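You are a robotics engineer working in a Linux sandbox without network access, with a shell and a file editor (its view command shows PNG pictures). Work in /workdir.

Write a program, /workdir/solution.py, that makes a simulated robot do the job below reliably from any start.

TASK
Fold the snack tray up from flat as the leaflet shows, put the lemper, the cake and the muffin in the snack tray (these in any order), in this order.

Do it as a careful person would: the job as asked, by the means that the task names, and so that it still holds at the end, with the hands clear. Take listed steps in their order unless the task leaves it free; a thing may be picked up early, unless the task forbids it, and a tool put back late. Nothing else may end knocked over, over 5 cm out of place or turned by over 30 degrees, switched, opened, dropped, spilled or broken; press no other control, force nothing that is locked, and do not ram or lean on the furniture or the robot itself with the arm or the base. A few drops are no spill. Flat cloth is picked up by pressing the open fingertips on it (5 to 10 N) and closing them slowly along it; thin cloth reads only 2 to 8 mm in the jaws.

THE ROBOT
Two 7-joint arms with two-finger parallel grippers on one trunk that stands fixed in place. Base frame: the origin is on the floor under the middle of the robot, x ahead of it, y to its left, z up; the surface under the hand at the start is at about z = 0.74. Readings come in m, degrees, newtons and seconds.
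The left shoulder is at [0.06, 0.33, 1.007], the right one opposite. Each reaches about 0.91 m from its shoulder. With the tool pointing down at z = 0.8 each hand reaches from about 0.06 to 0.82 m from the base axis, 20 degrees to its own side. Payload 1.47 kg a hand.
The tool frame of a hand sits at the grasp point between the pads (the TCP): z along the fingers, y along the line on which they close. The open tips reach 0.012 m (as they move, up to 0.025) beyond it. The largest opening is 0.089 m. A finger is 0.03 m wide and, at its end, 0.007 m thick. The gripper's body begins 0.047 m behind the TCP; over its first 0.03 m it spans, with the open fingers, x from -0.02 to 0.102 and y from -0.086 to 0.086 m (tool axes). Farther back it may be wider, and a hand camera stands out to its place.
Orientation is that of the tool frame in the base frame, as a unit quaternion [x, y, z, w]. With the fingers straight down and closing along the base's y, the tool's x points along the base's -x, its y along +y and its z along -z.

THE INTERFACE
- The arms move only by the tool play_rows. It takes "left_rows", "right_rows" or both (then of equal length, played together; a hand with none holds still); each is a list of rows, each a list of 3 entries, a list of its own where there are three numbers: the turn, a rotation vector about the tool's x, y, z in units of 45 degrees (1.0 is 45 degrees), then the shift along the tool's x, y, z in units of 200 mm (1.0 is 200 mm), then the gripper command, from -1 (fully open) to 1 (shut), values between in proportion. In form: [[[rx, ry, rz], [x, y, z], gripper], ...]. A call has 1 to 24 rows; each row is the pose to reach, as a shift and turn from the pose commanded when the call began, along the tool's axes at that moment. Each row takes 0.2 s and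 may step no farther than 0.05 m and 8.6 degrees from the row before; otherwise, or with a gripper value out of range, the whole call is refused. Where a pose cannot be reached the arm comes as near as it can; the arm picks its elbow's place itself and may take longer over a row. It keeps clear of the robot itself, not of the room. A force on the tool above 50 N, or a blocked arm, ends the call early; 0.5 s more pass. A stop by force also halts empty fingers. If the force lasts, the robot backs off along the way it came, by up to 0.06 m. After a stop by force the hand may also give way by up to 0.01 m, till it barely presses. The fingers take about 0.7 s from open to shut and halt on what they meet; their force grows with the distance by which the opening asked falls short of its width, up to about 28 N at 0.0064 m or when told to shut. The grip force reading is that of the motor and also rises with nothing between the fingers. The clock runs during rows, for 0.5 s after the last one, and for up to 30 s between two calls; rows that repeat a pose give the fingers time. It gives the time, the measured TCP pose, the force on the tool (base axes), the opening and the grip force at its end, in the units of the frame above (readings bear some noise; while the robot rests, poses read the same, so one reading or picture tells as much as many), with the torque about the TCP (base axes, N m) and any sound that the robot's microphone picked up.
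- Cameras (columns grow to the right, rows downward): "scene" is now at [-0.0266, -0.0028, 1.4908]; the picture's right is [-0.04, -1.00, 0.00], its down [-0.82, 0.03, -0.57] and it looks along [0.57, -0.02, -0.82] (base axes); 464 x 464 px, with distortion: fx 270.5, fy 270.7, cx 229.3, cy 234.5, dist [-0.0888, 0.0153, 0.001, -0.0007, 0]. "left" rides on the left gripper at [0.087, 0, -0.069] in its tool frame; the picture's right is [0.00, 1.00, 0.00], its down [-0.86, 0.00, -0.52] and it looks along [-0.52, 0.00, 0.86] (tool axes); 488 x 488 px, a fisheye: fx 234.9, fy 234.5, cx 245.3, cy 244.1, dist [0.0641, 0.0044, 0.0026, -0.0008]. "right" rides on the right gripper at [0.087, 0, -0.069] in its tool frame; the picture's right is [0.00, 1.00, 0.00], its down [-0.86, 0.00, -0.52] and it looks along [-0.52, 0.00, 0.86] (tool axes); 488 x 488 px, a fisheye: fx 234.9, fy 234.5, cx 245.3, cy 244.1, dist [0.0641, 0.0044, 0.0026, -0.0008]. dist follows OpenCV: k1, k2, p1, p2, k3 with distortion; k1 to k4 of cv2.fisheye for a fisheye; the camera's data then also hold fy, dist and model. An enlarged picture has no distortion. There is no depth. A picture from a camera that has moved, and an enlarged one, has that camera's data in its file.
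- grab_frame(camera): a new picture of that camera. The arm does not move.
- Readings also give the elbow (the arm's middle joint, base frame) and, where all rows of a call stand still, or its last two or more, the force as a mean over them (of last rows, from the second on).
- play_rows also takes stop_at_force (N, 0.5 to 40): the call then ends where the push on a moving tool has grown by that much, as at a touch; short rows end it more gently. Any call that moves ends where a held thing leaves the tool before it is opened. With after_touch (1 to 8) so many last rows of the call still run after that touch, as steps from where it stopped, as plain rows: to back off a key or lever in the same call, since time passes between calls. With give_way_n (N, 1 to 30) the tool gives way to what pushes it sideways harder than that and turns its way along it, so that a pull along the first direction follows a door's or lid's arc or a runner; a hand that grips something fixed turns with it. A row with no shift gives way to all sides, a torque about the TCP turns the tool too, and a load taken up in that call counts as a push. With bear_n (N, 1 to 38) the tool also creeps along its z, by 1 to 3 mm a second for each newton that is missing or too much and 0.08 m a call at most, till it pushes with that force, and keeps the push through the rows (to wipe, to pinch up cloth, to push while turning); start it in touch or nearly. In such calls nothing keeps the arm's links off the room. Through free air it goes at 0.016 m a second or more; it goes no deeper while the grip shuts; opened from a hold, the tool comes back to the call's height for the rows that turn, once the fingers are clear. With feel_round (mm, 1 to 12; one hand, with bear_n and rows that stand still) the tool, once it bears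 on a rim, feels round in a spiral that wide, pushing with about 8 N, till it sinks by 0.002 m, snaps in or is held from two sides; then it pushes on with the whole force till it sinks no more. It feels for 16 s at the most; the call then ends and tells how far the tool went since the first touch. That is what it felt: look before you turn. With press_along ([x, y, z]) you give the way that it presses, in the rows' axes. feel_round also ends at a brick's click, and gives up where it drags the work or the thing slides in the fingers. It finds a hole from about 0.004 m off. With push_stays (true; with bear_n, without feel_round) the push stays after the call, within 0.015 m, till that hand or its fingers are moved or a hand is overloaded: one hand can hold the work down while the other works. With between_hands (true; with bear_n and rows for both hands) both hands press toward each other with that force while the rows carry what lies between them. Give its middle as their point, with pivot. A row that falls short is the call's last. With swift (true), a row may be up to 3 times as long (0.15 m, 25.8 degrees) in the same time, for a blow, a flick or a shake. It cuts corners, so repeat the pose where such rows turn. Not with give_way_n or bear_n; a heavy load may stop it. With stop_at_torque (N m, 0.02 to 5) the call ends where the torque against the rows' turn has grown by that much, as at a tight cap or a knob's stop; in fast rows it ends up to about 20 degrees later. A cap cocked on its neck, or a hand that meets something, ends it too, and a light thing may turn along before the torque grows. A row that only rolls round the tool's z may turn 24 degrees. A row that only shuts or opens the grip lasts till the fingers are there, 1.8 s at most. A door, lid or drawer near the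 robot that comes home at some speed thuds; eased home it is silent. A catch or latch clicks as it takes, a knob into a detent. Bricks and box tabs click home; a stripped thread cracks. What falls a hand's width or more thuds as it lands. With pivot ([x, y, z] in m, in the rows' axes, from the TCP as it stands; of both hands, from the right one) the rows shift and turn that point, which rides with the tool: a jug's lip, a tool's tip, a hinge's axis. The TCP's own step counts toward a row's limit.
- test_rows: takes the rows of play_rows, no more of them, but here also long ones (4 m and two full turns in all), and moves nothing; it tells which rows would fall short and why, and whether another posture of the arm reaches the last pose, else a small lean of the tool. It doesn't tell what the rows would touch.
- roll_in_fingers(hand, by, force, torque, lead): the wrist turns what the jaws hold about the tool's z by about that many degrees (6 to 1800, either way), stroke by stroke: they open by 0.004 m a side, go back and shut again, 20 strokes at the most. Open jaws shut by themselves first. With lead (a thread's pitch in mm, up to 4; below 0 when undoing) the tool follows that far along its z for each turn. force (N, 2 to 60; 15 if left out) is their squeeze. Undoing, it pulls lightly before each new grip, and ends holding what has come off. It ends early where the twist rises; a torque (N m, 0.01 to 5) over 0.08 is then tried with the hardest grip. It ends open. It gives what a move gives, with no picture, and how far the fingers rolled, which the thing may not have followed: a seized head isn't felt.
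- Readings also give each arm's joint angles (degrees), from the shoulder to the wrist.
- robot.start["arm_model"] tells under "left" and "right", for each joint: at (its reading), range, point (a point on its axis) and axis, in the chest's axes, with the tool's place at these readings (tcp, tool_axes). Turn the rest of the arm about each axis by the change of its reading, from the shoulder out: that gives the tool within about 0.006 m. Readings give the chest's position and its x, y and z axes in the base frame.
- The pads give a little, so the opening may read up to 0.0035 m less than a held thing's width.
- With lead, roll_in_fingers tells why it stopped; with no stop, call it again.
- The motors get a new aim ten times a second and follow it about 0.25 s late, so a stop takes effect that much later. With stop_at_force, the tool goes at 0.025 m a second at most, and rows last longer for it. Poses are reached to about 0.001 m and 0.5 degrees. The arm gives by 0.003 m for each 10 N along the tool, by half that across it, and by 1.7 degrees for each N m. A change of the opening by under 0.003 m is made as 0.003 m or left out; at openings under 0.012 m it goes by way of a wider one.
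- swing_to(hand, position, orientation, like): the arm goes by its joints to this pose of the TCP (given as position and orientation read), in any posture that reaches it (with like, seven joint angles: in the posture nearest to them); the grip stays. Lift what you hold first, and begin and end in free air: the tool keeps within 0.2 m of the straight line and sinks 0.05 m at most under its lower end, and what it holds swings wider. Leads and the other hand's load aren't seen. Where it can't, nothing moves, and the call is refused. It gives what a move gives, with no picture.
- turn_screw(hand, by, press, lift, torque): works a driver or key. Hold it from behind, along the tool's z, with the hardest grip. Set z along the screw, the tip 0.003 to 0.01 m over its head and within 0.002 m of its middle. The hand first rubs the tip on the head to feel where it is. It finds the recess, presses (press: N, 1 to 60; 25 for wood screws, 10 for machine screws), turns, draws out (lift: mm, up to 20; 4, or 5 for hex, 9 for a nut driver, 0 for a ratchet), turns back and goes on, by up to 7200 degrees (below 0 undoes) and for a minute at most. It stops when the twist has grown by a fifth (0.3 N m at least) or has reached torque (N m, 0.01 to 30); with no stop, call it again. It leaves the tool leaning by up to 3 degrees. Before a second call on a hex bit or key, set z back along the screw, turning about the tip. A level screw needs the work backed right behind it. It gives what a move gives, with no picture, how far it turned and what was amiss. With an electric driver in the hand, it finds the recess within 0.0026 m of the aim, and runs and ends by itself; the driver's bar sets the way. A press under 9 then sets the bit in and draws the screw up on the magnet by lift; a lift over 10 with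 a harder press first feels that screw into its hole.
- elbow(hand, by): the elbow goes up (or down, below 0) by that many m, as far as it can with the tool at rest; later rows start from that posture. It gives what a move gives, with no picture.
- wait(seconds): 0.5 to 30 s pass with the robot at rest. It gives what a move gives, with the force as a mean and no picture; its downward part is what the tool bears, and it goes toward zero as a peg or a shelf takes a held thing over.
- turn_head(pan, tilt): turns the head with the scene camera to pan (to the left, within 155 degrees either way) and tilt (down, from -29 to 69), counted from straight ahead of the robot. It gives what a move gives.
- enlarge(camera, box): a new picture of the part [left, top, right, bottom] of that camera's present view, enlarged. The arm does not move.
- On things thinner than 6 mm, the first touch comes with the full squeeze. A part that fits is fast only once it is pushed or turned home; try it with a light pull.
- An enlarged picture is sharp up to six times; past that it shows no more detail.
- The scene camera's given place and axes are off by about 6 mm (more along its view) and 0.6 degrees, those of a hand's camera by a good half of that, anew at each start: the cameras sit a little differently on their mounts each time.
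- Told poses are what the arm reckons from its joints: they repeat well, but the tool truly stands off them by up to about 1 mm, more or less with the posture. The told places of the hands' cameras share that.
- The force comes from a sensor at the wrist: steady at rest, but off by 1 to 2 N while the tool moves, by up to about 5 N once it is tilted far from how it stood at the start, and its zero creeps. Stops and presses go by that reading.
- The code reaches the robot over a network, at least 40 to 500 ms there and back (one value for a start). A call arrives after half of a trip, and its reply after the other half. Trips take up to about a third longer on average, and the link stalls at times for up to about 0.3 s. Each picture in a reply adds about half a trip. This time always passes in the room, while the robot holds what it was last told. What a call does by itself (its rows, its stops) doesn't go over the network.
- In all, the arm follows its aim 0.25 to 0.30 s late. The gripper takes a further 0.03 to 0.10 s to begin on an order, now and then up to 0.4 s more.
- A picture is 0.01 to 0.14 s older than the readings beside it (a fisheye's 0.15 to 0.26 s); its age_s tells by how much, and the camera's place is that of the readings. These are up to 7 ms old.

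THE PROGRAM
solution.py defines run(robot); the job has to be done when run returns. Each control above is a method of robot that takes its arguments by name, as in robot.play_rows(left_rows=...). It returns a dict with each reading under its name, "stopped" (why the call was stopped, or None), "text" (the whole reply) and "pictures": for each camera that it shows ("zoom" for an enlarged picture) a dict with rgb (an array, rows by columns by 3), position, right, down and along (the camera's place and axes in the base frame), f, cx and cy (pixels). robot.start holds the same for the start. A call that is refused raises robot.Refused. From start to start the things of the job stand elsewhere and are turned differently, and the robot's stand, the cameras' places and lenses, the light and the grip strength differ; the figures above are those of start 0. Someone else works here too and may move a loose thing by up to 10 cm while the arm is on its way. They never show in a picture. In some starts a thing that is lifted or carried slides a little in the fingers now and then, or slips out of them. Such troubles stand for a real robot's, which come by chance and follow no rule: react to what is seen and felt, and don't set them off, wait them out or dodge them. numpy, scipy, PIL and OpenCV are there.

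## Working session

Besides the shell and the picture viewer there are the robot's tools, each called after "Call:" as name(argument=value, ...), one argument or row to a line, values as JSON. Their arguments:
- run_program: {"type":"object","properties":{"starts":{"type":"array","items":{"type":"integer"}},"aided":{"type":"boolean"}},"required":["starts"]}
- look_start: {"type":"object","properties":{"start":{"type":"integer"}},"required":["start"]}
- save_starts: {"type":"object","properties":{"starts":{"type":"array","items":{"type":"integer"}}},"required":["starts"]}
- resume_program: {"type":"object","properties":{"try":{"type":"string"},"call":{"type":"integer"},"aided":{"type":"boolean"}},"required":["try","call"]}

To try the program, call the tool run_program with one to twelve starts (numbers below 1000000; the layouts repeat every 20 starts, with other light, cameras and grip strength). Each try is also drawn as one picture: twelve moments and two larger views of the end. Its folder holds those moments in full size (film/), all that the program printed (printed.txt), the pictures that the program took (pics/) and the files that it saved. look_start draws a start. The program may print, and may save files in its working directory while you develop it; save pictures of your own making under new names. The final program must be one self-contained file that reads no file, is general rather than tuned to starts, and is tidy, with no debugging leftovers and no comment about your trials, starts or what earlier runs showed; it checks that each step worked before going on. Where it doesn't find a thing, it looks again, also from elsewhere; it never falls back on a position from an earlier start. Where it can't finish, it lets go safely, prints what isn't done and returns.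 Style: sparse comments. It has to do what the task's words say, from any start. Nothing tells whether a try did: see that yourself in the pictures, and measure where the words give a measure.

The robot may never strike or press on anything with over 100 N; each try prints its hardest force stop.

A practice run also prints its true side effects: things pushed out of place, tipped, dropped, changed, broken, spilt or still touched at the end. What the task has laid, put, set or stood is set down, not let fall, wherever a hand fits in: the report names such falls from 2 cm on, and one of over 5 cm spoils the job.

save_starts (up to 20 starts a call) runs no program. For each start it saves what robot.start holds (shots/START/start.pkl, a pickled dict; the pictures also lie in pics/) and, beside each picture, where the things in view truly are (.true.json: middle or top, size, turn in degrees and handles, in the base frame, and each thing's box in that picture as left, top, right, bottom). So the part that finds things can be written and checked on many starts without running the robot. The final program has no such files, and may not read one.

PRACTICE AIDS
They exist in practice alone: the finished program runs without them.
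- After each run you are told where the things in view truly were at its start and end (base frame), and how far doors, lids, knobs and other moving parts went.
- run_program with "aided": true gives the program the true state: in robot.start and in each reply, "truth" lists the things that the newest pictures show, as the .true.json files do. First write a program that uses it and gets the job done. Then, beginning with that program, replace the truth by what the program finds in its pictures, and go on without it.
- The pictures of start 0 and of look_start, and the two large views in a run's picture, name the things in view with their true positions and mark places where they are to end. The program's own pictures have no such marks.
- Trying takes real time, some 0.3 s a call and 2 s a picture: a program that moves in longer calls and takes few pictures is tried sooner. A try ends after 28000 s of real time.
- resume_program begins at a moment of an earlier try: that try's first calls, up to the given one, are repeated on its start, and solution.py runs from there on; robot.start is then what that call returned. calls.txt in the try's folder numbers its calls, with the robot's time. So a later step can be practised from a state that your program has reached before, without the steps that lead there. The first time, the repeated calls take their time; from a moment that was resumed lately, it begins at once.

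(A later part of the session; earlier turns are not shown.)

View /workdir/v/a.png

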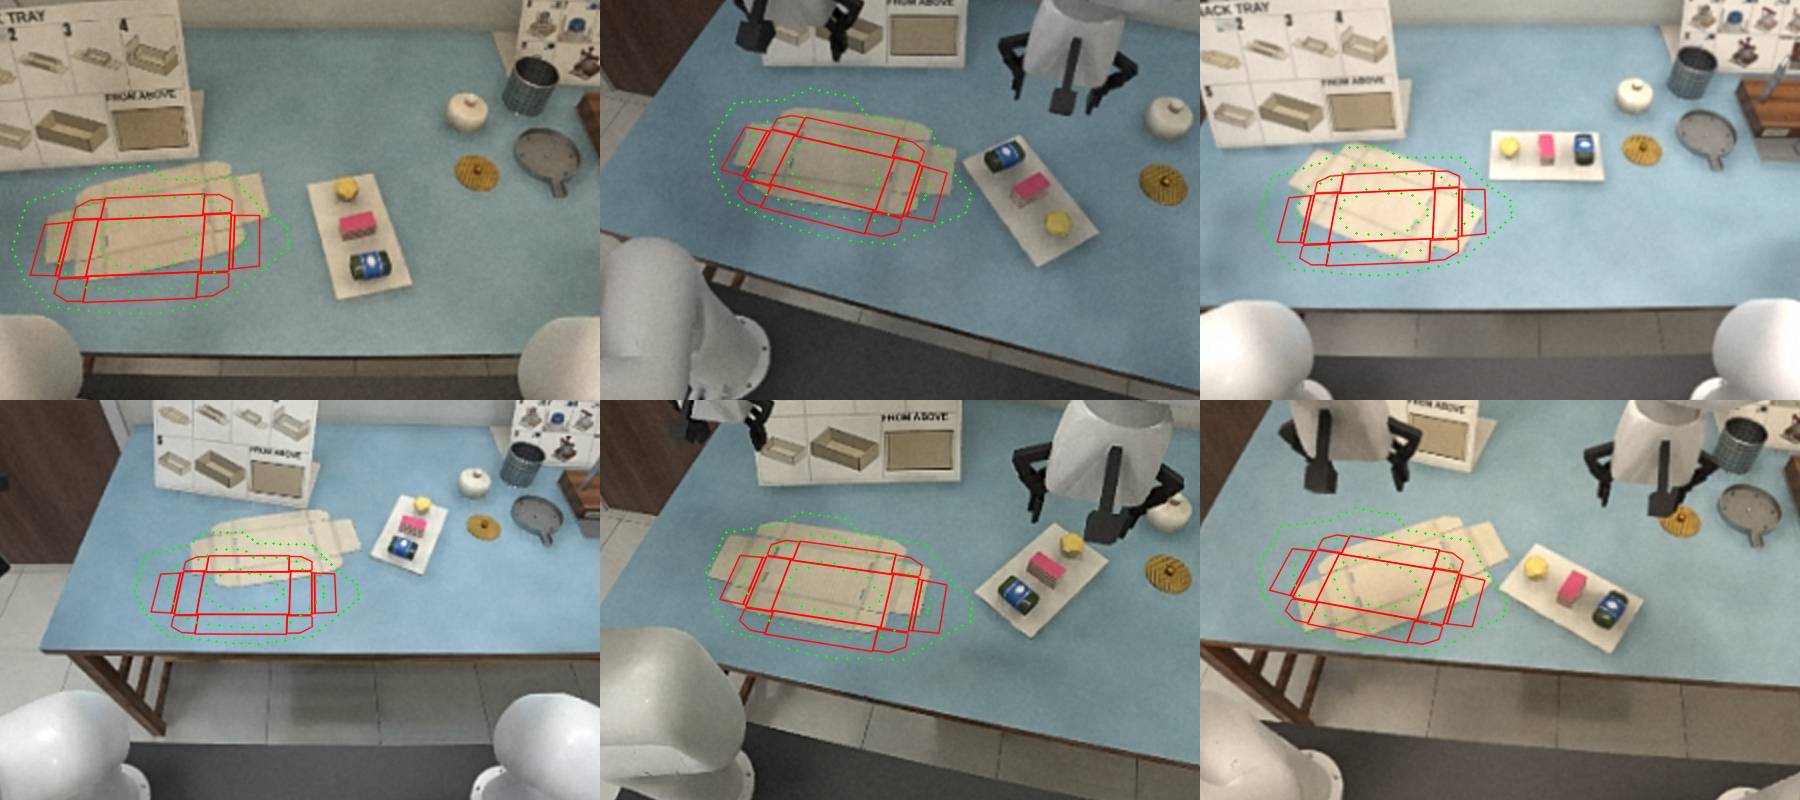

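```bash
cd /workdir && wc -l src/*.py && cat src/a_base.py src/b_vision.py
```

```text
   78 src/a_base.py
  279 src/b_vision.py
   99 src/c_room.py
  207 src/d_arms.py
  170 src/e_tray.py
  230 src/f_fold.py
   87 src/g_snack.py
  216 src/h_fill.py
   62 src/i_run.py
  127 src/z_dev.py
 1555 total
"""Fold the snack tray up from its flat blank, then put the lemper, the cake and the muffin in it.

Tray axes: u runs along the tray toward the robot's left, v across it toward the robot.
"""
import re
from collections import namedtuple
from contextlib import suppress

import cv2
import numpy as np
from scipy.optimize import least_squares
from scipy.spatial.transform import Rotation as Rot

TABLE = 0.74
MM = 0.001
UP = np.array([0.0, 0.0, 1.0])
HANDS = ('left', 'right')
SIDE = {'left': 1, 'right': -1}
OTHER = {'left': 'right', 'right': 'left'}
SHOULDER = {hand: np.array([0.06, 0.33 * SIDE[hand], 1.007]) for hand in HANDS}
NEAR, FAR = 1, -1


class Trouble(Exception):
    """A step did not go as planned."""


def unit(v):
    v = np.asarray(v, float)
    return v / np.linalg.norm(v)


def heading(deg):
    return np.array([np.cos(np.radians(deg)), np.sin(np.radians(deg)), 0.0])


def bearing(v):
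    return np.degrees(np.arctan2(v[1], v[0]))


def wrapped(deg):
    return (deg + 180) % 360 - 180


def polar(r, deg):
    return r * heading(deg)[:2]


def rotation(axis, deg):
    return Rot.from_rotvec(unit(axis) * deg, degrees=True).as_matrix()


def angle_between(R, S):
    return np.degrees(Rot.from_matrix(R.T @ S).magnitude())


class Place:
    """Position and heading of a thing on the table; called with millimetres along its own axes."""

    def __init__(self, x, y, yaw):
        self.xyw = np.array([x, y, yaw], float)
        self.centre = np.array([x, y, TABLE])
        self.yaw, self.u, self.v = yaw, heading(yaw), heading(yaw + 90)

    def __call__(self, u, v, z=0.0):
        return self.centre + (self.u * u + self.v * v + UP * z) * MM

    def points(self, local):
        return self.centre + np.asarray(local) @ np.array([self.u, self.v, UP])[:np.shape(local)[-1]] * MM

    def local(self, p):
        return (np.asarray(p) - self.centre) @ np.array([self.u, self.v, UP]).T / MM

    def gap(self, other):
        """How far the middle or an end of the tray lies off its place in `other`, in metres."""
        return max(np.linalg.norm(self(u, 0) - other(u, 0)) for u in (-100, 100))


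# ---------------------------------------------------------------- pictures

class View:
    """A picture with its colours taken relative to the blue of the table. Without a known mount it is trusted less."""

    def __init__(self, pic, mount=None):
        self.pic, self.doubt = pic, 2 * MM * (mount is None)
        self.given = np.array([pic['right'], pic['down'], pic['along']], float).T
        self.position, self.axes = self.mounted(np.zeros(6) if mount is None else mount)
        rgb = cv2.GaussianBlur(pic['rgb'].astype(np.float32), (0, 0), 0.7)
        log = np.log(rgb + 8)
        colour = np.dstack([log[..., 2] - log[..., 0], log[..., 1] - (log[..., 0] + log[..., 2]) / 2, log.mean(2)])
        lit = colour[colour[..., 2] > np.log(50)]
        bluest = np.percentile(lit[:, 0], 90)
        self.colour = colour - np.median(lit[np.abs(lit[:, 0] - bluest) < 0.1], 0)

    def mounted(self, mount):
        """The camera's place and axes, corrected by a shift (mm) and turn (degrees) in its own axes."""
        turn = Rot.from_rotvec(mount[3:], degrees=True).as_matrix()
        return np.asarray(self.pic['position']) + self.given @ mount[:3] * MM, self.given @ turn

    def pixels(self, points):
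        pic = self.pic
        x, y, z = np.moveaxis((points - self.position) @ self.axes, -1, 0)
        r = np.hypot(x, y) + 1e-12
        t = np.arctan2(r, z)
        if pic.get('model') == 'fisheye':
            k = pic['dist']
            scale = t * (1 + k[0] * t**2 + k[1] * t**4 + k[2] * t**6 + k[3] * t**8) / r
            a, b = x * scale, y * scale
        else:
            k1, k2, p1, p2, k3 = pic.get('dist', np.zeros(5))
            a, b = x / z, y / z
            q = a * a + b * b
            scale = 1 + k1 * q + k2 * q**2 + k3 * q**3
            a, b = (a * scale + 2 * p1 * a * b + p2 * (q + 2 * a * a),
                    b * scale + p1 * (q + 2 * b * b) + 2 * p2 * a * b)
        out = np.stack([pic['cx'] + pic['f'] * a, pic['cy'] + pic.get('fy', pic['f']) * b], -1)
        return np.where((t < 1.05)[..., None], out, -99).astype(np.float32)

    def sample(self, xy, z=TABLE):
        """Blueness, greenness and brightness at an array of points of a level plane; dark if unseen."""
        q = self.pixels(np.dstack([xy, np.full(xy.shape[:2], z)]))
        return np.moveaxis(cv2.remap(self.colour, q[..., 0], q[..., 1], cv2.INTER_LINEAR,
                                     borderValue=(-0.25, 0, -9)), -1, 0)

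    def cast(self, points, z=TABLE):
        """Where the camera sees these points against a level plane."""
        return hit(self.position, points - self.position, z)


def hit(origin, rays, z=TABLE):
    return origin[:2] + rays[..., :2] * (z - origin[2]) / np.minimum(rays[..., 2:], -1e-3)


def is_table(blue, green, light):
    return (blue > -0.17) & (blue < 0.2) & (np.abs(green) < 0.07) & (light > -1.0)


def is_card(blue, green, light):
    return (blue < -0.27) & (blue > -0.65) & (np.abs(green) < 0.09) & (light > -1.2)


class Grid:
    """Square cells on the table round a point; rows run along x, columns along y."""

    def __init__(self, centre, half, cell):
        self.cell, self.origin = cell, np.asarray(centre)[:2] - half
        steps = [np.arange(int(2 * h / cell) + 1) * cell for h in np.broadcast_to(half, 2)]
        self.xy = self.origin + np.dstack(np.meshgrid(*steps, indexing='ij'))

    def paint(self, outlines):
        mask = np.zeros(self.xy.shape[:2], np.uint8)
        for outline in outlines:
            corners = np.round((outline - self.origin) / self.cell * 16).astype(np.int32)[:, ::-1]
            cv2.fillConvexPoly(mask, cv2.convexHull(np.ascontiguousarray(corners)), 1, shift=4)
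        return mask

    def read(self, image, xy):
        index = np.round((xy[..., :2] - self.origin) / self.cell).astype(int)
        index = np.clip(index, 0, np.array(image.shape) - 1)
        return image[index[..., 0], index[..., 1]]


def disc(radius):
    return cv2.getStructuringElement(cv2.MORPH_ELLIPSE, (2 * radius + 1,) * 2)


# ---------------------------------------------------------------- the tray's shape

# Millimetres. Creases are named ('wall', side), ('ear', end, side) and ('outer' | 'top' | 'inner', end).
CARD = 3.0
WALL_CREASE, WALL_HEIGHT, EAR_CREASE, END_CREASE = 56.5, 47.5, 94.5, 98.5
EAR_OUTLINE = [(0, 3.2), (49, 3.2), (52.5, 6.5), (52.5, 30), (28, 44.5), (0, 45.5)]
END_PANELS = [('outer', 48.0, 57.5, 57.5), ('top', 6.5, 54.0, 53.5), ('inner', 45.3, 53.5, 50.8)]
FLAT = {}


def panels(angles):
    """Corners of the card's panels in the tray's axes, for crease angles in degrees (0 if not given)."""
    def slab(origin, a, b, outline):
        mid = origin + np.array(outline) @ np.array([a, b])
        half = np.cross(a, b) * CARD / 2
        return np.vstack([mid + half, mid - half])

    def turned(a, b, crease):
        cos, sin = polar(1, angles.get(crease, 0))
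        return a * cos + b * sin, b * cos - a * sin

    def oblong(a, b0, b1):
        return [(-a, b0), (a, b0), (a, b1), (-a, b1)]

    U, V, Z = np.eye(3)
    middle = Z * CARD / 2
    out = [slab(middle, U, V, oblong(END_CREASE, -WALL_CREASE, WALL_CREASE))]
    for side in (NEAR, FAR):
        origin = middle + V * side * WALL_CREASE
        rise, inward = turned(V * side, Z, ('wall', side))
        out.append(slab(origin, U, rise, oblong(EAR_CREASE, 0, WALL_HEIGHT)))
        for end in (1, -1):
            along = turned(U * end, inward, ('ear', end, side))[0]
            out.append(slab(origin + U * end * EAR_CREASE, along, rise, EAR_OUTLINE))
    for end in (1, -1):
        origin, along, inward = middle + U * end * END_CREASE, U * end, Z
        for name, length, root, tip in END_PANELS:
            along, inward = turned(along, inward, (name, end))
            out.append(slab(origin, along, V, [(0, -root), (0, root), (length, tip), (length, -tip)]))
            origin = origin + along * length
    return out


def outlines(view, place, angles):
    return [view.cast(place.points(corners)) for corners in panels(angles)]


def card_map(view, grid):
    colour = view.sample(grid.xy)
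    return is_card(*colour).astype(np.float32) - is_table(*colour)


def search_tray(view, guess, angles, reach, turns):
    """The best match of the tray's outline within `reach` of the guess, and its score (2 at best)."""
    cell, half = 3 * MM, 0.27
    grid, patch = Grid(guess.centre, np.add(reach, half), cell), Grid(guess.centre, half, cell)
    seen = card_map(view, grid)
    best = (-9, guess)
    for turn in turns:
        inside = patch.paint(outlines(view, Place(*guess.xyw + (0, 0, turn)), angles))
        around = cv2.dilate(inside, disc(5)) - inside
        within = inside - cv2.erode(inside, disc(10))
        template = within / within.sum() - around / around.sum()
        scores = cv2.matchTemplate(seen, template.astype(np.float32), cv2.TM_CCORR)
        i, j = np.unravel_index(scores.argmax(), scores.shape)
        if scores[i, j] > best[0]:
            xy = guess.centre[:2] + grid.xy[i, j] - patch.origin
            best = (scores[i, j], Place(*xy, guess.yaw + turn))
    return best[1], best[0]


def best_shape(view, place, shapes):
    """Of several sets of crease angles, the first that explains the picture about as well as any."""
    grid = Grid(place.centre, 0.27, 1.5 * MM)
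    seen = card_map(view, grid)
    scores = np.array([(seen * grid.paint(outlines(view, place, shape))).sum() for shape in shapes])
    return shapes[np.argmax(scores > scores.max() - 150)]


class Edges:
    """Points on the expected outline of the tray, matched to card-to-table edges in one view."""

    def __init__(self, view, place, angles, reach):
        self.view, reach = view, reach + 2 * view.doubt
        shapes = outlines(view, place, angles)
        first = np.cumsum([0] + [len(shape) for shape in shapes])
        corners = np.vstack(shapes)
        samples = []
        for shape, offset in zip(shapes, first):
            hull = cv2.convexHull((shape / MM).astype(np.float32), returnPoints=False).ravel() + offset
            for i, j in zip(hull, np.roll(hull, -1)):
                n = int(np.linalg.norm(corners[j] - corners[i]) / 0.004)
                samples += [(i, j, (k + 0.5) / n) for k in range(n)]
        i, j, t = np.array(samples).T
        i, j, t = i.astype(int), j.astype(int), t[:, None]
        along = corners[j] - corners[i]
        points = corners[i] + along * t
        normal = along[:, ::-1] * (1, -1) / np.linalg.norm(along, axis=1, keepdims=True)

        grid = Grid(place.centre, 0.3, MM)
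        covered = grid.paint(shapes)
        exposed = sum(grid.read(covered, points + normal * d) for d in (0.002, 0.005)) == 0

        # Steps along each normal are about half a pixel long.
        pixel = [view.pixels(np.c_[points + normal * d, np.full(len(points), TABLE)]) for d in (0, MM)]
        step = np.clip(0.5 * MM / (np.linalg.norm(pixel[1] - pixel[0], axis=1) + 1e-6), 0.2 * MM, 2 * MM)
        span = 5
        offsets = np.arange(-45, 46) * step[:, None]
        colour = view.sample(points[:, None] + normal[:, None] * offsets[..., None])
        table, card = is_table(*colour), is_card(*colour)
        rise = np.clip(colour[0], -0.5, 0.05)
        rise = np.roll(rise, -2, 1) + np.roll(rise, -1, 1) - np.roll(rise, 1, 1) - np.roll(rise, 2, 1)
        likely = np.roll(table, -span, 1) & np.roll(card, span, 1) & (np.abs(offsets) < reach + step[:, None])
        likely[:, :span] = likely[:, -span:] = False
        k = np.where(likely, rise * (1 - 0.3 * np.abs(offsets) / reach), -9).argmax(1).clip(1, 89)
        rows = np.arange(len(k))
        a, b, c = (rise[rows, k + d] for d in (-1, 0, 1))
        offset = offsets[rows, k] + step * np.clip((a - c) / 2 / np.minimum(a - 2 * b + c, -1e-3), -1, 1)
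        found = exposed & likely[rows, k] & (b > 0.2)
        visible = (table | card)[:, 45 - span] & (table | card)[:, 45 + span]
        self.expected = (exposed & (visible | found)).sum()

        self.i, self.j, self.t, self.normal = i[found], j[found], t[found], normal[found]
        self.sigma = 0.3 * MM + step[found] + view.doubt
        seen = np.c_[points + normal * offset[:, None], np.full(len(points), TABLE)][found]
        self.rays = (seen - view.position) @ view.axes

    def misfit(self, corners, position, axes):
        points = corners[self.i] * (1 - self.t) + corners[self.j] * self.t
        off = hit(position, points - position) - hit(position, self.rays @ axes.T)
        return (off * self.normal).sum(1) / self.sigma


def robust(misfit):
    return misfit / (1 + misfit**2) ** 0.3


def agreement(edges, misfit):
    return (np.abs(misfit) < 2).sum() / max(sum(e.expected for e in edges), 60)


def fit_tray(views, place, angles, slack):
    """Refine the tray's place and the creases named in `slack` (how far each may be off, in degrees).

    Returns the place, the angles and the share of the visible outline that agrees with them."""
    names = list(slack)
    start = np.r_[place.xyw, [angles.get(name, 0) for name in names]]
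    spread = np.r_[0.02, 0.02, 10, list(slack.values())]

    def unpack(x):
        values = start + x * spread
        return Place(*values[:3]), {**angles, **dict(zip(names, values[3:]))}

    def misfit(x):
        place, angles = unpack(x)
        corners = place.points(np.vstack(panels(angles)))
        return np.concatenate([e.misfit(corners, e.view.position, e.view.axes) for e in edges])

    x = np.zeros(len(start))
    for reach in (0.012, 0.006, 0.003):
        edges = [Edges(view, *unpack(x), reach) for view in views]
        x = least_squares(lambda x: np.r_[robust(misfit(x) * 0.003 / reach), x * 2], x, max_nfev=12).x
    return *unpack(x), agreement(edges, misfit(x))


def fit_mounts(pictures, place):
    """From several pictures (hand, picture) of the flat blank: its place, both cameras' mount errors, the agreement."""
    corners = np.vstack(panels(FLAT))
    spread = np.r_[0.02, 0.02, 10, ([3.0] * 3 + [0.35] * 3) * 2]
    start = np.r_[place.xyw, np.zeros(12)]
    views = [View(pic, np.zeros(6)) for _, pic in pictures]

    def unpack(x):
        values = start + x * spread
        return Place(*values[:3]), {'left': values[3:9], 'right': values[9:]}

    def misfit(x):
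        place, mounts = unpack(x)
        return np.concatenate([e.misfit(place.points(corners), *e.view.mounted(mounts[hand]))
                               for e, (hand, _) in zip(edges, pictures)])

    x = np.zeros(15)
    for reach in (0.016, 0.008, 0.004, 0.003):
        place, mounts = unpack(x)
        for view, (hand, _) in zip(views, pictures):
            view.position, view.axes = view.mounted(mounts[hand])
        edges = [Edges(view, place, FLAT, reach) for view in views]
        x = least_squares(lambda x: np.r_[robust(misfit(x) * 0.003 / reach), x * 6], x, max_nfev=15).x
    return *unpack(x), agreement(edges, misfit(x))
```

```bash
cd /workdir && cat src/c_room.py src/d_arms.py
```

```text
# ---------------------------------------------------------------- room to work

def area(corners):
    """Points on the border of a shape and inside it."""
    corners = np.array(corners, float)
    sides = zip(corners, np.roll(corners, -1, 0))
    rim = np.vstack([np.linspace(a, b, int(np.linalg.norm(b - a) / 20) + 1, endpoint=False) for a, b in sides])
    return np.vstack([rim, rim[::2] * 0.7, rim[::4] * 0.35])


class Needs:
    """What a stage of the work asks of the tray's place: bare table, and points that the hands have to reach."""

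    def __init__(self, bare, reaches):
        self.bare, self.reaches = area(bare), reaches


BLANK = area([(u * end, v * end) for end in (1, -1)
                for u, v in ((202, 54), (150, 57), (150, 90), (124, 105), (-124, 105), (-150, 90), (-150, 57), (-202, 54))])
WHOLE_BLANK = Needs(
    [(-250, 20), (-205, 60), (-150, 110), (-40, 128), (10, 128), (150, 110), (205, 60), (245, 0), (245, -100),
     (150, -135), (110, -175), (20, -175), (-20, -140), (-150, -135), (-205, -60), (-250, -20)],
    [('left', (122, 115), 0.21, 0.7), ('left', (-95, -145), 0.3, 0.7),
     ('right', (-122, -115), 0.3, 0.75), ('right', (0, 0), 0.45, 0.74)])
LAST_END = Needs(
    [(-125, 75), (235, 75), (290, 30), (290, -100), (60, -115), (-125, -90)],
    [('left', (98, 0), 0.3, 0.7), ('right', (95, 145), 0.3, 0.71), ('right', (55, 0), 0.3, 0.72)])
FILLING = Needs([(-105, 65), (105, 65), (105, -80), (-105, -80)], [('right', (55, 0), 0.3, 0.72)])


def spread_out(places, local):
    """Tray points (mm) on the table for each row of x, y, yaw."""
    cos, sin = np.cos(np.radians(places[:, 2:])), np.sin(np.radians(places[:, 2:]))
    u, v = np.array(local, float).reshape(-1, 2).T * MM
    return np.dstack([places[:, :1] + cos * u - sin * v, places[:, 1:2] + sin * u + cos * v])


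def lack(margin, wanted):
    """A cost that sets in below the wanted margin and is 1 where none is left."""
    return (np.maximum(wanted - margin, 0) / wanted) ** 2


class Room:
    """How far each spot of the table is from its edge and from other things."""

    def __init__(self, view, place, angles):
        self.grid = Grid((0.5, 0.1), (0.45, 0.65), 3 * MM)
        bare = is_table(*view.sample(self.grid.xy)).astype(np.uint8)
        bare |= cv2.dilate(self.grid.paint(outlines(view, place, angles)), disc(4))
        bare = cv2.morphologyEx(bare, cv2.MORPH_CLOSE, disc(1))
        labels = cv2.connectedComponents(bare)[1]
        bare = (labels == self.grid.read(labels, place.centre)).astype(np.uint8)
        top = self.grid.paint([self.grid.xy[bare > 0]])
        self.to_edge = self.distances(top)
        self.to_things = self.distances(bare | (1 - cv2.erode(top, disc(5))))
        self.shift = np.zeros(2)

    def distances(self, mask):
        inside, outside = (cv2.distanceTransform(m, cv2.DIST_L2, 5) for m in (mask, 1 - mask))
        return (inside - outside) * self.grid.cell

    def margin(self, distances, places, local):
        return self.grid.read(distances, spread_out(places, local) - self.shift).min(1)

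    def reach_margin(self, places, hand, point, least, most):
        far = np.linalg.norm(spread_out(places, point)[:, 0] - SHOULDER[hand][:2], axis=1)
        return np.minimum(far - least, most - far)

    def cost(self, places, needs):
        """Under 0.3 is roomy, over 1 is cramped. One heading keeps the right wrist clear of both its limits."""
        best_heading = bearing((places[:, :2] - SHOULDER['right'][:2]).T) + 43
        cost = lack(self.margin(self.to_things, places, needs.bare), 0.025) + ((places[:, 2] - best_heading) / 20) ** 2
        cost += lack(self.margin(self.to_edge, places, needs.bare), 0.015)
        return cost + sum(lack(self.reach_margin(places, *reach), 0.06) for reach in needs.reaches)

    def better_place(self, place, needs):
        """A place that suits the work clearly better than the present one, or None."""
        ranges = np.arange(0.34, 0.6, 0.008), np.arange(-0.05, 0.37, 0.008), np.arange(75, 115, 3)
        places = np.vstack([place.xyw, np.stack(np.meshgrid(*ranges), -1).reshape(-1, 3)])
        cost = self.cost(places, needs) + np.linalg.norm(places[:, :2] - place.xyw[:2], axis=1)
        return Place(*places[cost.argmin()]) if cost[0] > cost.min() + 0.15 else None

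    def route(self, start, goal, outline, grips):
        """Places from start to goal, bowed away from other things, and the least margin of the hands.

        grips lists each hand with its point on the tray."""
        t = np.linspace(0, 1, int(start.gap(goal) / 0.004) + 8)[:, None]
        best = (np.inf,)
        for dx in np.arange(-4, 5) * 0.015:
            for dy in np.arange(-4, 5) * 0.015:
                places = start.xyw + (goal.xyw - start.xyw) * t + np.sin(np.pi * t) * (dx, dy, 0)
                margin = np.min([np.minimum(self.reach_margin(places, hand, point, 0.26, 0.71),
                                            self.margin(self.to_edge, places, point) - 0.015)
                                 for hand, point in grips], 0)
                cost = (lack(self.margin(self.to_things, places, outline), 0.03) + lack(margin, 0.04)).mean()
                best = min(best, (13 * cost + np.hypot(dx, dy), dx, dy, margin.min(), places), key=lambda b: b[0])
        return [Place(*p) for p in best[4]], best[3]


# ---------------------------------------------------------------- arms

Pose = namedtuple('Pose', 'p R width')
WIDEST = 0.089
CLEAR = TABLE + 0.11


def tip_reach(width):
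    """How far the fingertips stand beyond the TCP at an opening."""
    return np.sqrt(0.055**2 - (0.491 * width - 0.0083)**2) - 0.0301


def upright(camera):
    """Fingers down, with the hand camera on the given side."""
    return np.column_stack([camera, np.cross(-UP, camera), -UP])


def leaning(R, toward, deg):
    return rotation(np.cross(UP, toward), deg) @ R


def at_tip(tip, R, width=0.0):
    return Pose(tip - R[:, 2] * tip_reach(width), R, width)


def shifted(pose, by):
    return pose._replace(p=pose.p + by)


def raised(pose, height):
    return shifted(pose, UP * max(height - pose.p[2], 0))


def within_reach(hand, tip, R):
    """R, leaned so that the wrist keeps a distance from the shoulder at which the arm moves freely."""
    away = (tip - R[:, 2] * 0.29 - SHOULDER[hand]) * (1, 1, 0)
    far = np.linalg.norm(away)
    return leaning(R, away, np.clip((np.clip(far, 0.3, 0.68) - far) / 0.005, -18, 18))


def twist(hand, pose):
    """How far the hand camera is turned from the side away from the shoulder."""
    return wrapped(bearing(pose.R[:, 0]) - bearing(pose.p - pose.R[:, 2] * 0.29 - SHOULDER[hand]))


def twisted(hand, p, deg, width):
    return Pose(p, upright(heading(bearing(p - SHOULDER[hand]) + deg)), width)


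def steps(start, poses, step=0.04):
    """Rows on straight lines from the start through the poses."""
    out = []
    for a, b in zip([start, *poses], poses):
        turn = Rot.from_matrix(a.R.T @ b.R).as_rotvec()
        n = int(max(np.linalg.norm(b.p - a.p) / step, np.degrees(np.linalg.norm(turn)) / 7.5) - 1e-6) + 1
        out += [Pose(a.p + (b.p - a.p) * k / n, a.R @ Rot.from_rotvec(turn * k / n).as_matrix(), b.width)
                for k in range(1, n + 1)]
    return out


def row(start, pose):
    turn = Rot.from_matrix(start.R.T @ pose.R).as_rotvec(degrees=True) / 45
    shift = start.R.T @ (pose.p - start.p) / 0.2
    return [turn.tolist(), shift.tolist(), float(np.clip(1 - 2 * pose.width / WIDEST, -1, 1))]


class Arms:
    """Both arms, with the pose that each was last told to take."""

    def __init__(self, robot):
        self.robot, self.reading = robot, robot.start
        self.aim = {hand: self.pose(hand) for hand in HANDS}
        self.middle, self.clicks = 0.15, 0

    def call(self, name, **arguments):
        try:
            reply = getattr(self.robot, name)(**arguments)
        except self.robot.Refused as refusal:
            raise Trouble(f'{name} was refused: {refusal}')
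        if 'left_position' in reply:
            self.reading = reply
        self.clicks += str(reply.get('heard')).count('click')
        return reply

    def rest(self):
        """Let the arms settle; a hand that is free is then where it was told to be."""
        self.call('wait', seconds=0.5)
        for hand in HANDS:
            if np.linalg.norm(self.force(hand)) < 4:
                self.sync(hand)

    def picture(self, camera):
        self.rest()
        return self.call('grab_frame', camera=camera)['pictures'][camera]

    def pose(self, hand):
        position, orientation, width = (self.reading[f'{hand}_{name}'] for name in ('position', 'orientation', 'gripper_width'))
        return Pose(np.array(position), Rot.from_quat(orientation).as_matrix(), width)

    def tip(self, hand):
        pose = self.pose(hand)
        return pose.p + pose.R[:, 2] * tip_reach(pose.width)

    def force(self, hand):
        return np.array(self.reading[f'{hand}_force'])

    def sync(self, hand):
        self.aim[hand] = self.pose(hand)._replace(width=self.aim[hand].width)

    def play(self, plan, **options):
        """Play a list of rows for each hand in the plan. True if a touch ended it."""
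        count = max(map(len, plan.values()))
        plan = {hand: poses + poses[-1:] * (count - len(poses)) for hand, poses in plan.items()}
        for first in range(0, count, 24):
            part = {hand: poses[first:first + 24] for hand, poses in plan.items()}
            reply = self.call('play_rows', **options,
                              **{f'{hand}_rows': [row(self.aim[hand], p) for p in part[hand]] for hand in part})
            stop = reply['stopped'] or ''
            for hand, poses in part.items():
                short = f'{hand} hand out of reach' in reply['text']
                self.aim[hand] = poses[-1]
                if stop or short or 'bear_n' in options:
                    self.sync(hand)
                if short and not stop and np.linalg.norm(self.aim[hand].p - poses[-1].p) > 0.006:
                    raise Trouble(f'the {hand} arm fell short')
            if 'as was asked' in stop:
                return True
            if 'left the tool' in stop:
                rest = first + int(re.search(r'row (\d+)', stop)[1])
                return rest < count and self.play(
                    {hand: steps(self.aim[hand], poses[rest:]) for hand, poses in plan.items()}, **options)
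            if stop:
                raise Trouble(stop)
        return False

    def move(self, hand, *poses, step=0.04, **options):
        return self.play({hand: steps(self.aim[hand], poses, step)}, **options)

    def grip(self, hand, width, rows=2):
        self.play({hand: [self.aim[hand]._replace(width=width)] * rows})

    def bear(self, hand, poses, force, along=-UP):
        """Play rows while pushing with a force, which stays on afterwards."""
        self.play({hand: poses}, bear_n=force, press_along=(self.aim[hand].R.T @ along).tolist(), push_stays=True)

    def lower(self, hand, pose, force=3):
        """Come down to a pose, gently at the end. True if something was touched on the way."""
        near = shifted(pose, UP * 0.014)
        rows = steps(self.aim[hand], [near], 0.005) if self.aim[hand].p[2] > near.p[2] else [self.aim[hand]]
        return self.play({hand: rows + steps(rows[-1], [pose], 0.0025)}, stop_at_force=force)

    def land(self, hand, pose):
        """Come down till the fingers touch what is expected at that pose."""
        if not self.lower(hand, shifted(pose, -UP * 0.006)) or self.aim[hand].p[2] > pose.p[2] + 0.005:
            raise Trouble(f'the {hand} hand did not land where it should')

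    def rise(self, hand, height=CLEAR):
        if self.aim[hand].p[2] < height - 0.02:
            self.move(hand, shifted(self.aim[hand], UP * 0.015), step=0.005)
            self.sync(hand)
            self.move(hand, raised(self.aim[hand], height))

    def back_off(self):
        """Let go and lift both hands, last the one that holds the work down."""
        self.call('wait', seconds=0.5)
        order = sorted(HANDS, key=lambda hand: self.force(hand)[2])
        for hand in order + order[:1]:
            if self.pose(hand).p[2] < CLEAR + 0.03:
                self.sync(hand)
                if 0.002 < self.pose(hand).width < 0.025 and self.aim[hand].p[2] < CLEAR - 0.03:
                    self.grip(hand, 0.04, 3)
                with suppress(Trouble):
                    self.aside(hand)

    def swing(self, hand, pose):
        """Go by the joints, and end with the elbow straight up."""
        joints = [-SIDE[hand] * bearing(pose.p - SHOULDER[hand]), 10, 0, 125, 0, 45, SIDE[hand] * twist(hand, pose)]
        reply = self.call('swing_to', hand=hand, position=pose.p.tolist(),
                          orientation=Rot.from_matrix(pose.R).as_quat().tolist(), like=[float(j) for j in joints])
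        self.sync(hand)
        if reply['stopped']:
            raise Trouble(reply['stopped'])

    def aside(self, hand):
        """Withdraw to the hand's own side of the tray."""
        spot = np.array([0.38, self.middle + SIDE[hand] * 0.27, TABLE + 0.17])
        if np.linalg.norm(self.aim[hand].p - spot) > 0.03:
            self.rise(hand)
            aim = self.aim[hand]
            self.move(hand, twisted(hand, spot, np.clip(twist(hand, aim), -150, 150), aim.width))

    def turn_for(self, hand, pose):
        """Where the wrist has far to turn for a pose, turn it aside, clear of the other hand."""
        if abs(twist(hand, pose) - twist(hand, self.aim[hand])) > 50:
            self.aside(hand)
            self.swing(hand, twisted(hand, self.aim[hand].p, np.clip(twist(hand, pose), -150, 150), 0))

    def travel(self, hand, pose, height=CLEAR):
        """Go to a pose over the top of what is on the table."""
        self.turn_for(hand, pose)
        self.rise(hand, height)
        rows = steps(self.aim[hand], [raised(pose, height)])
        left = rows[-1].p[2] - pose.p[2]
        while left > 1e-4:
            left = max(left - np.clip(left * 0.4, 0.006, 0.03), 0)
            rows.append(shifted(pose, UP * left))
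        self.play({hand: rows})
```

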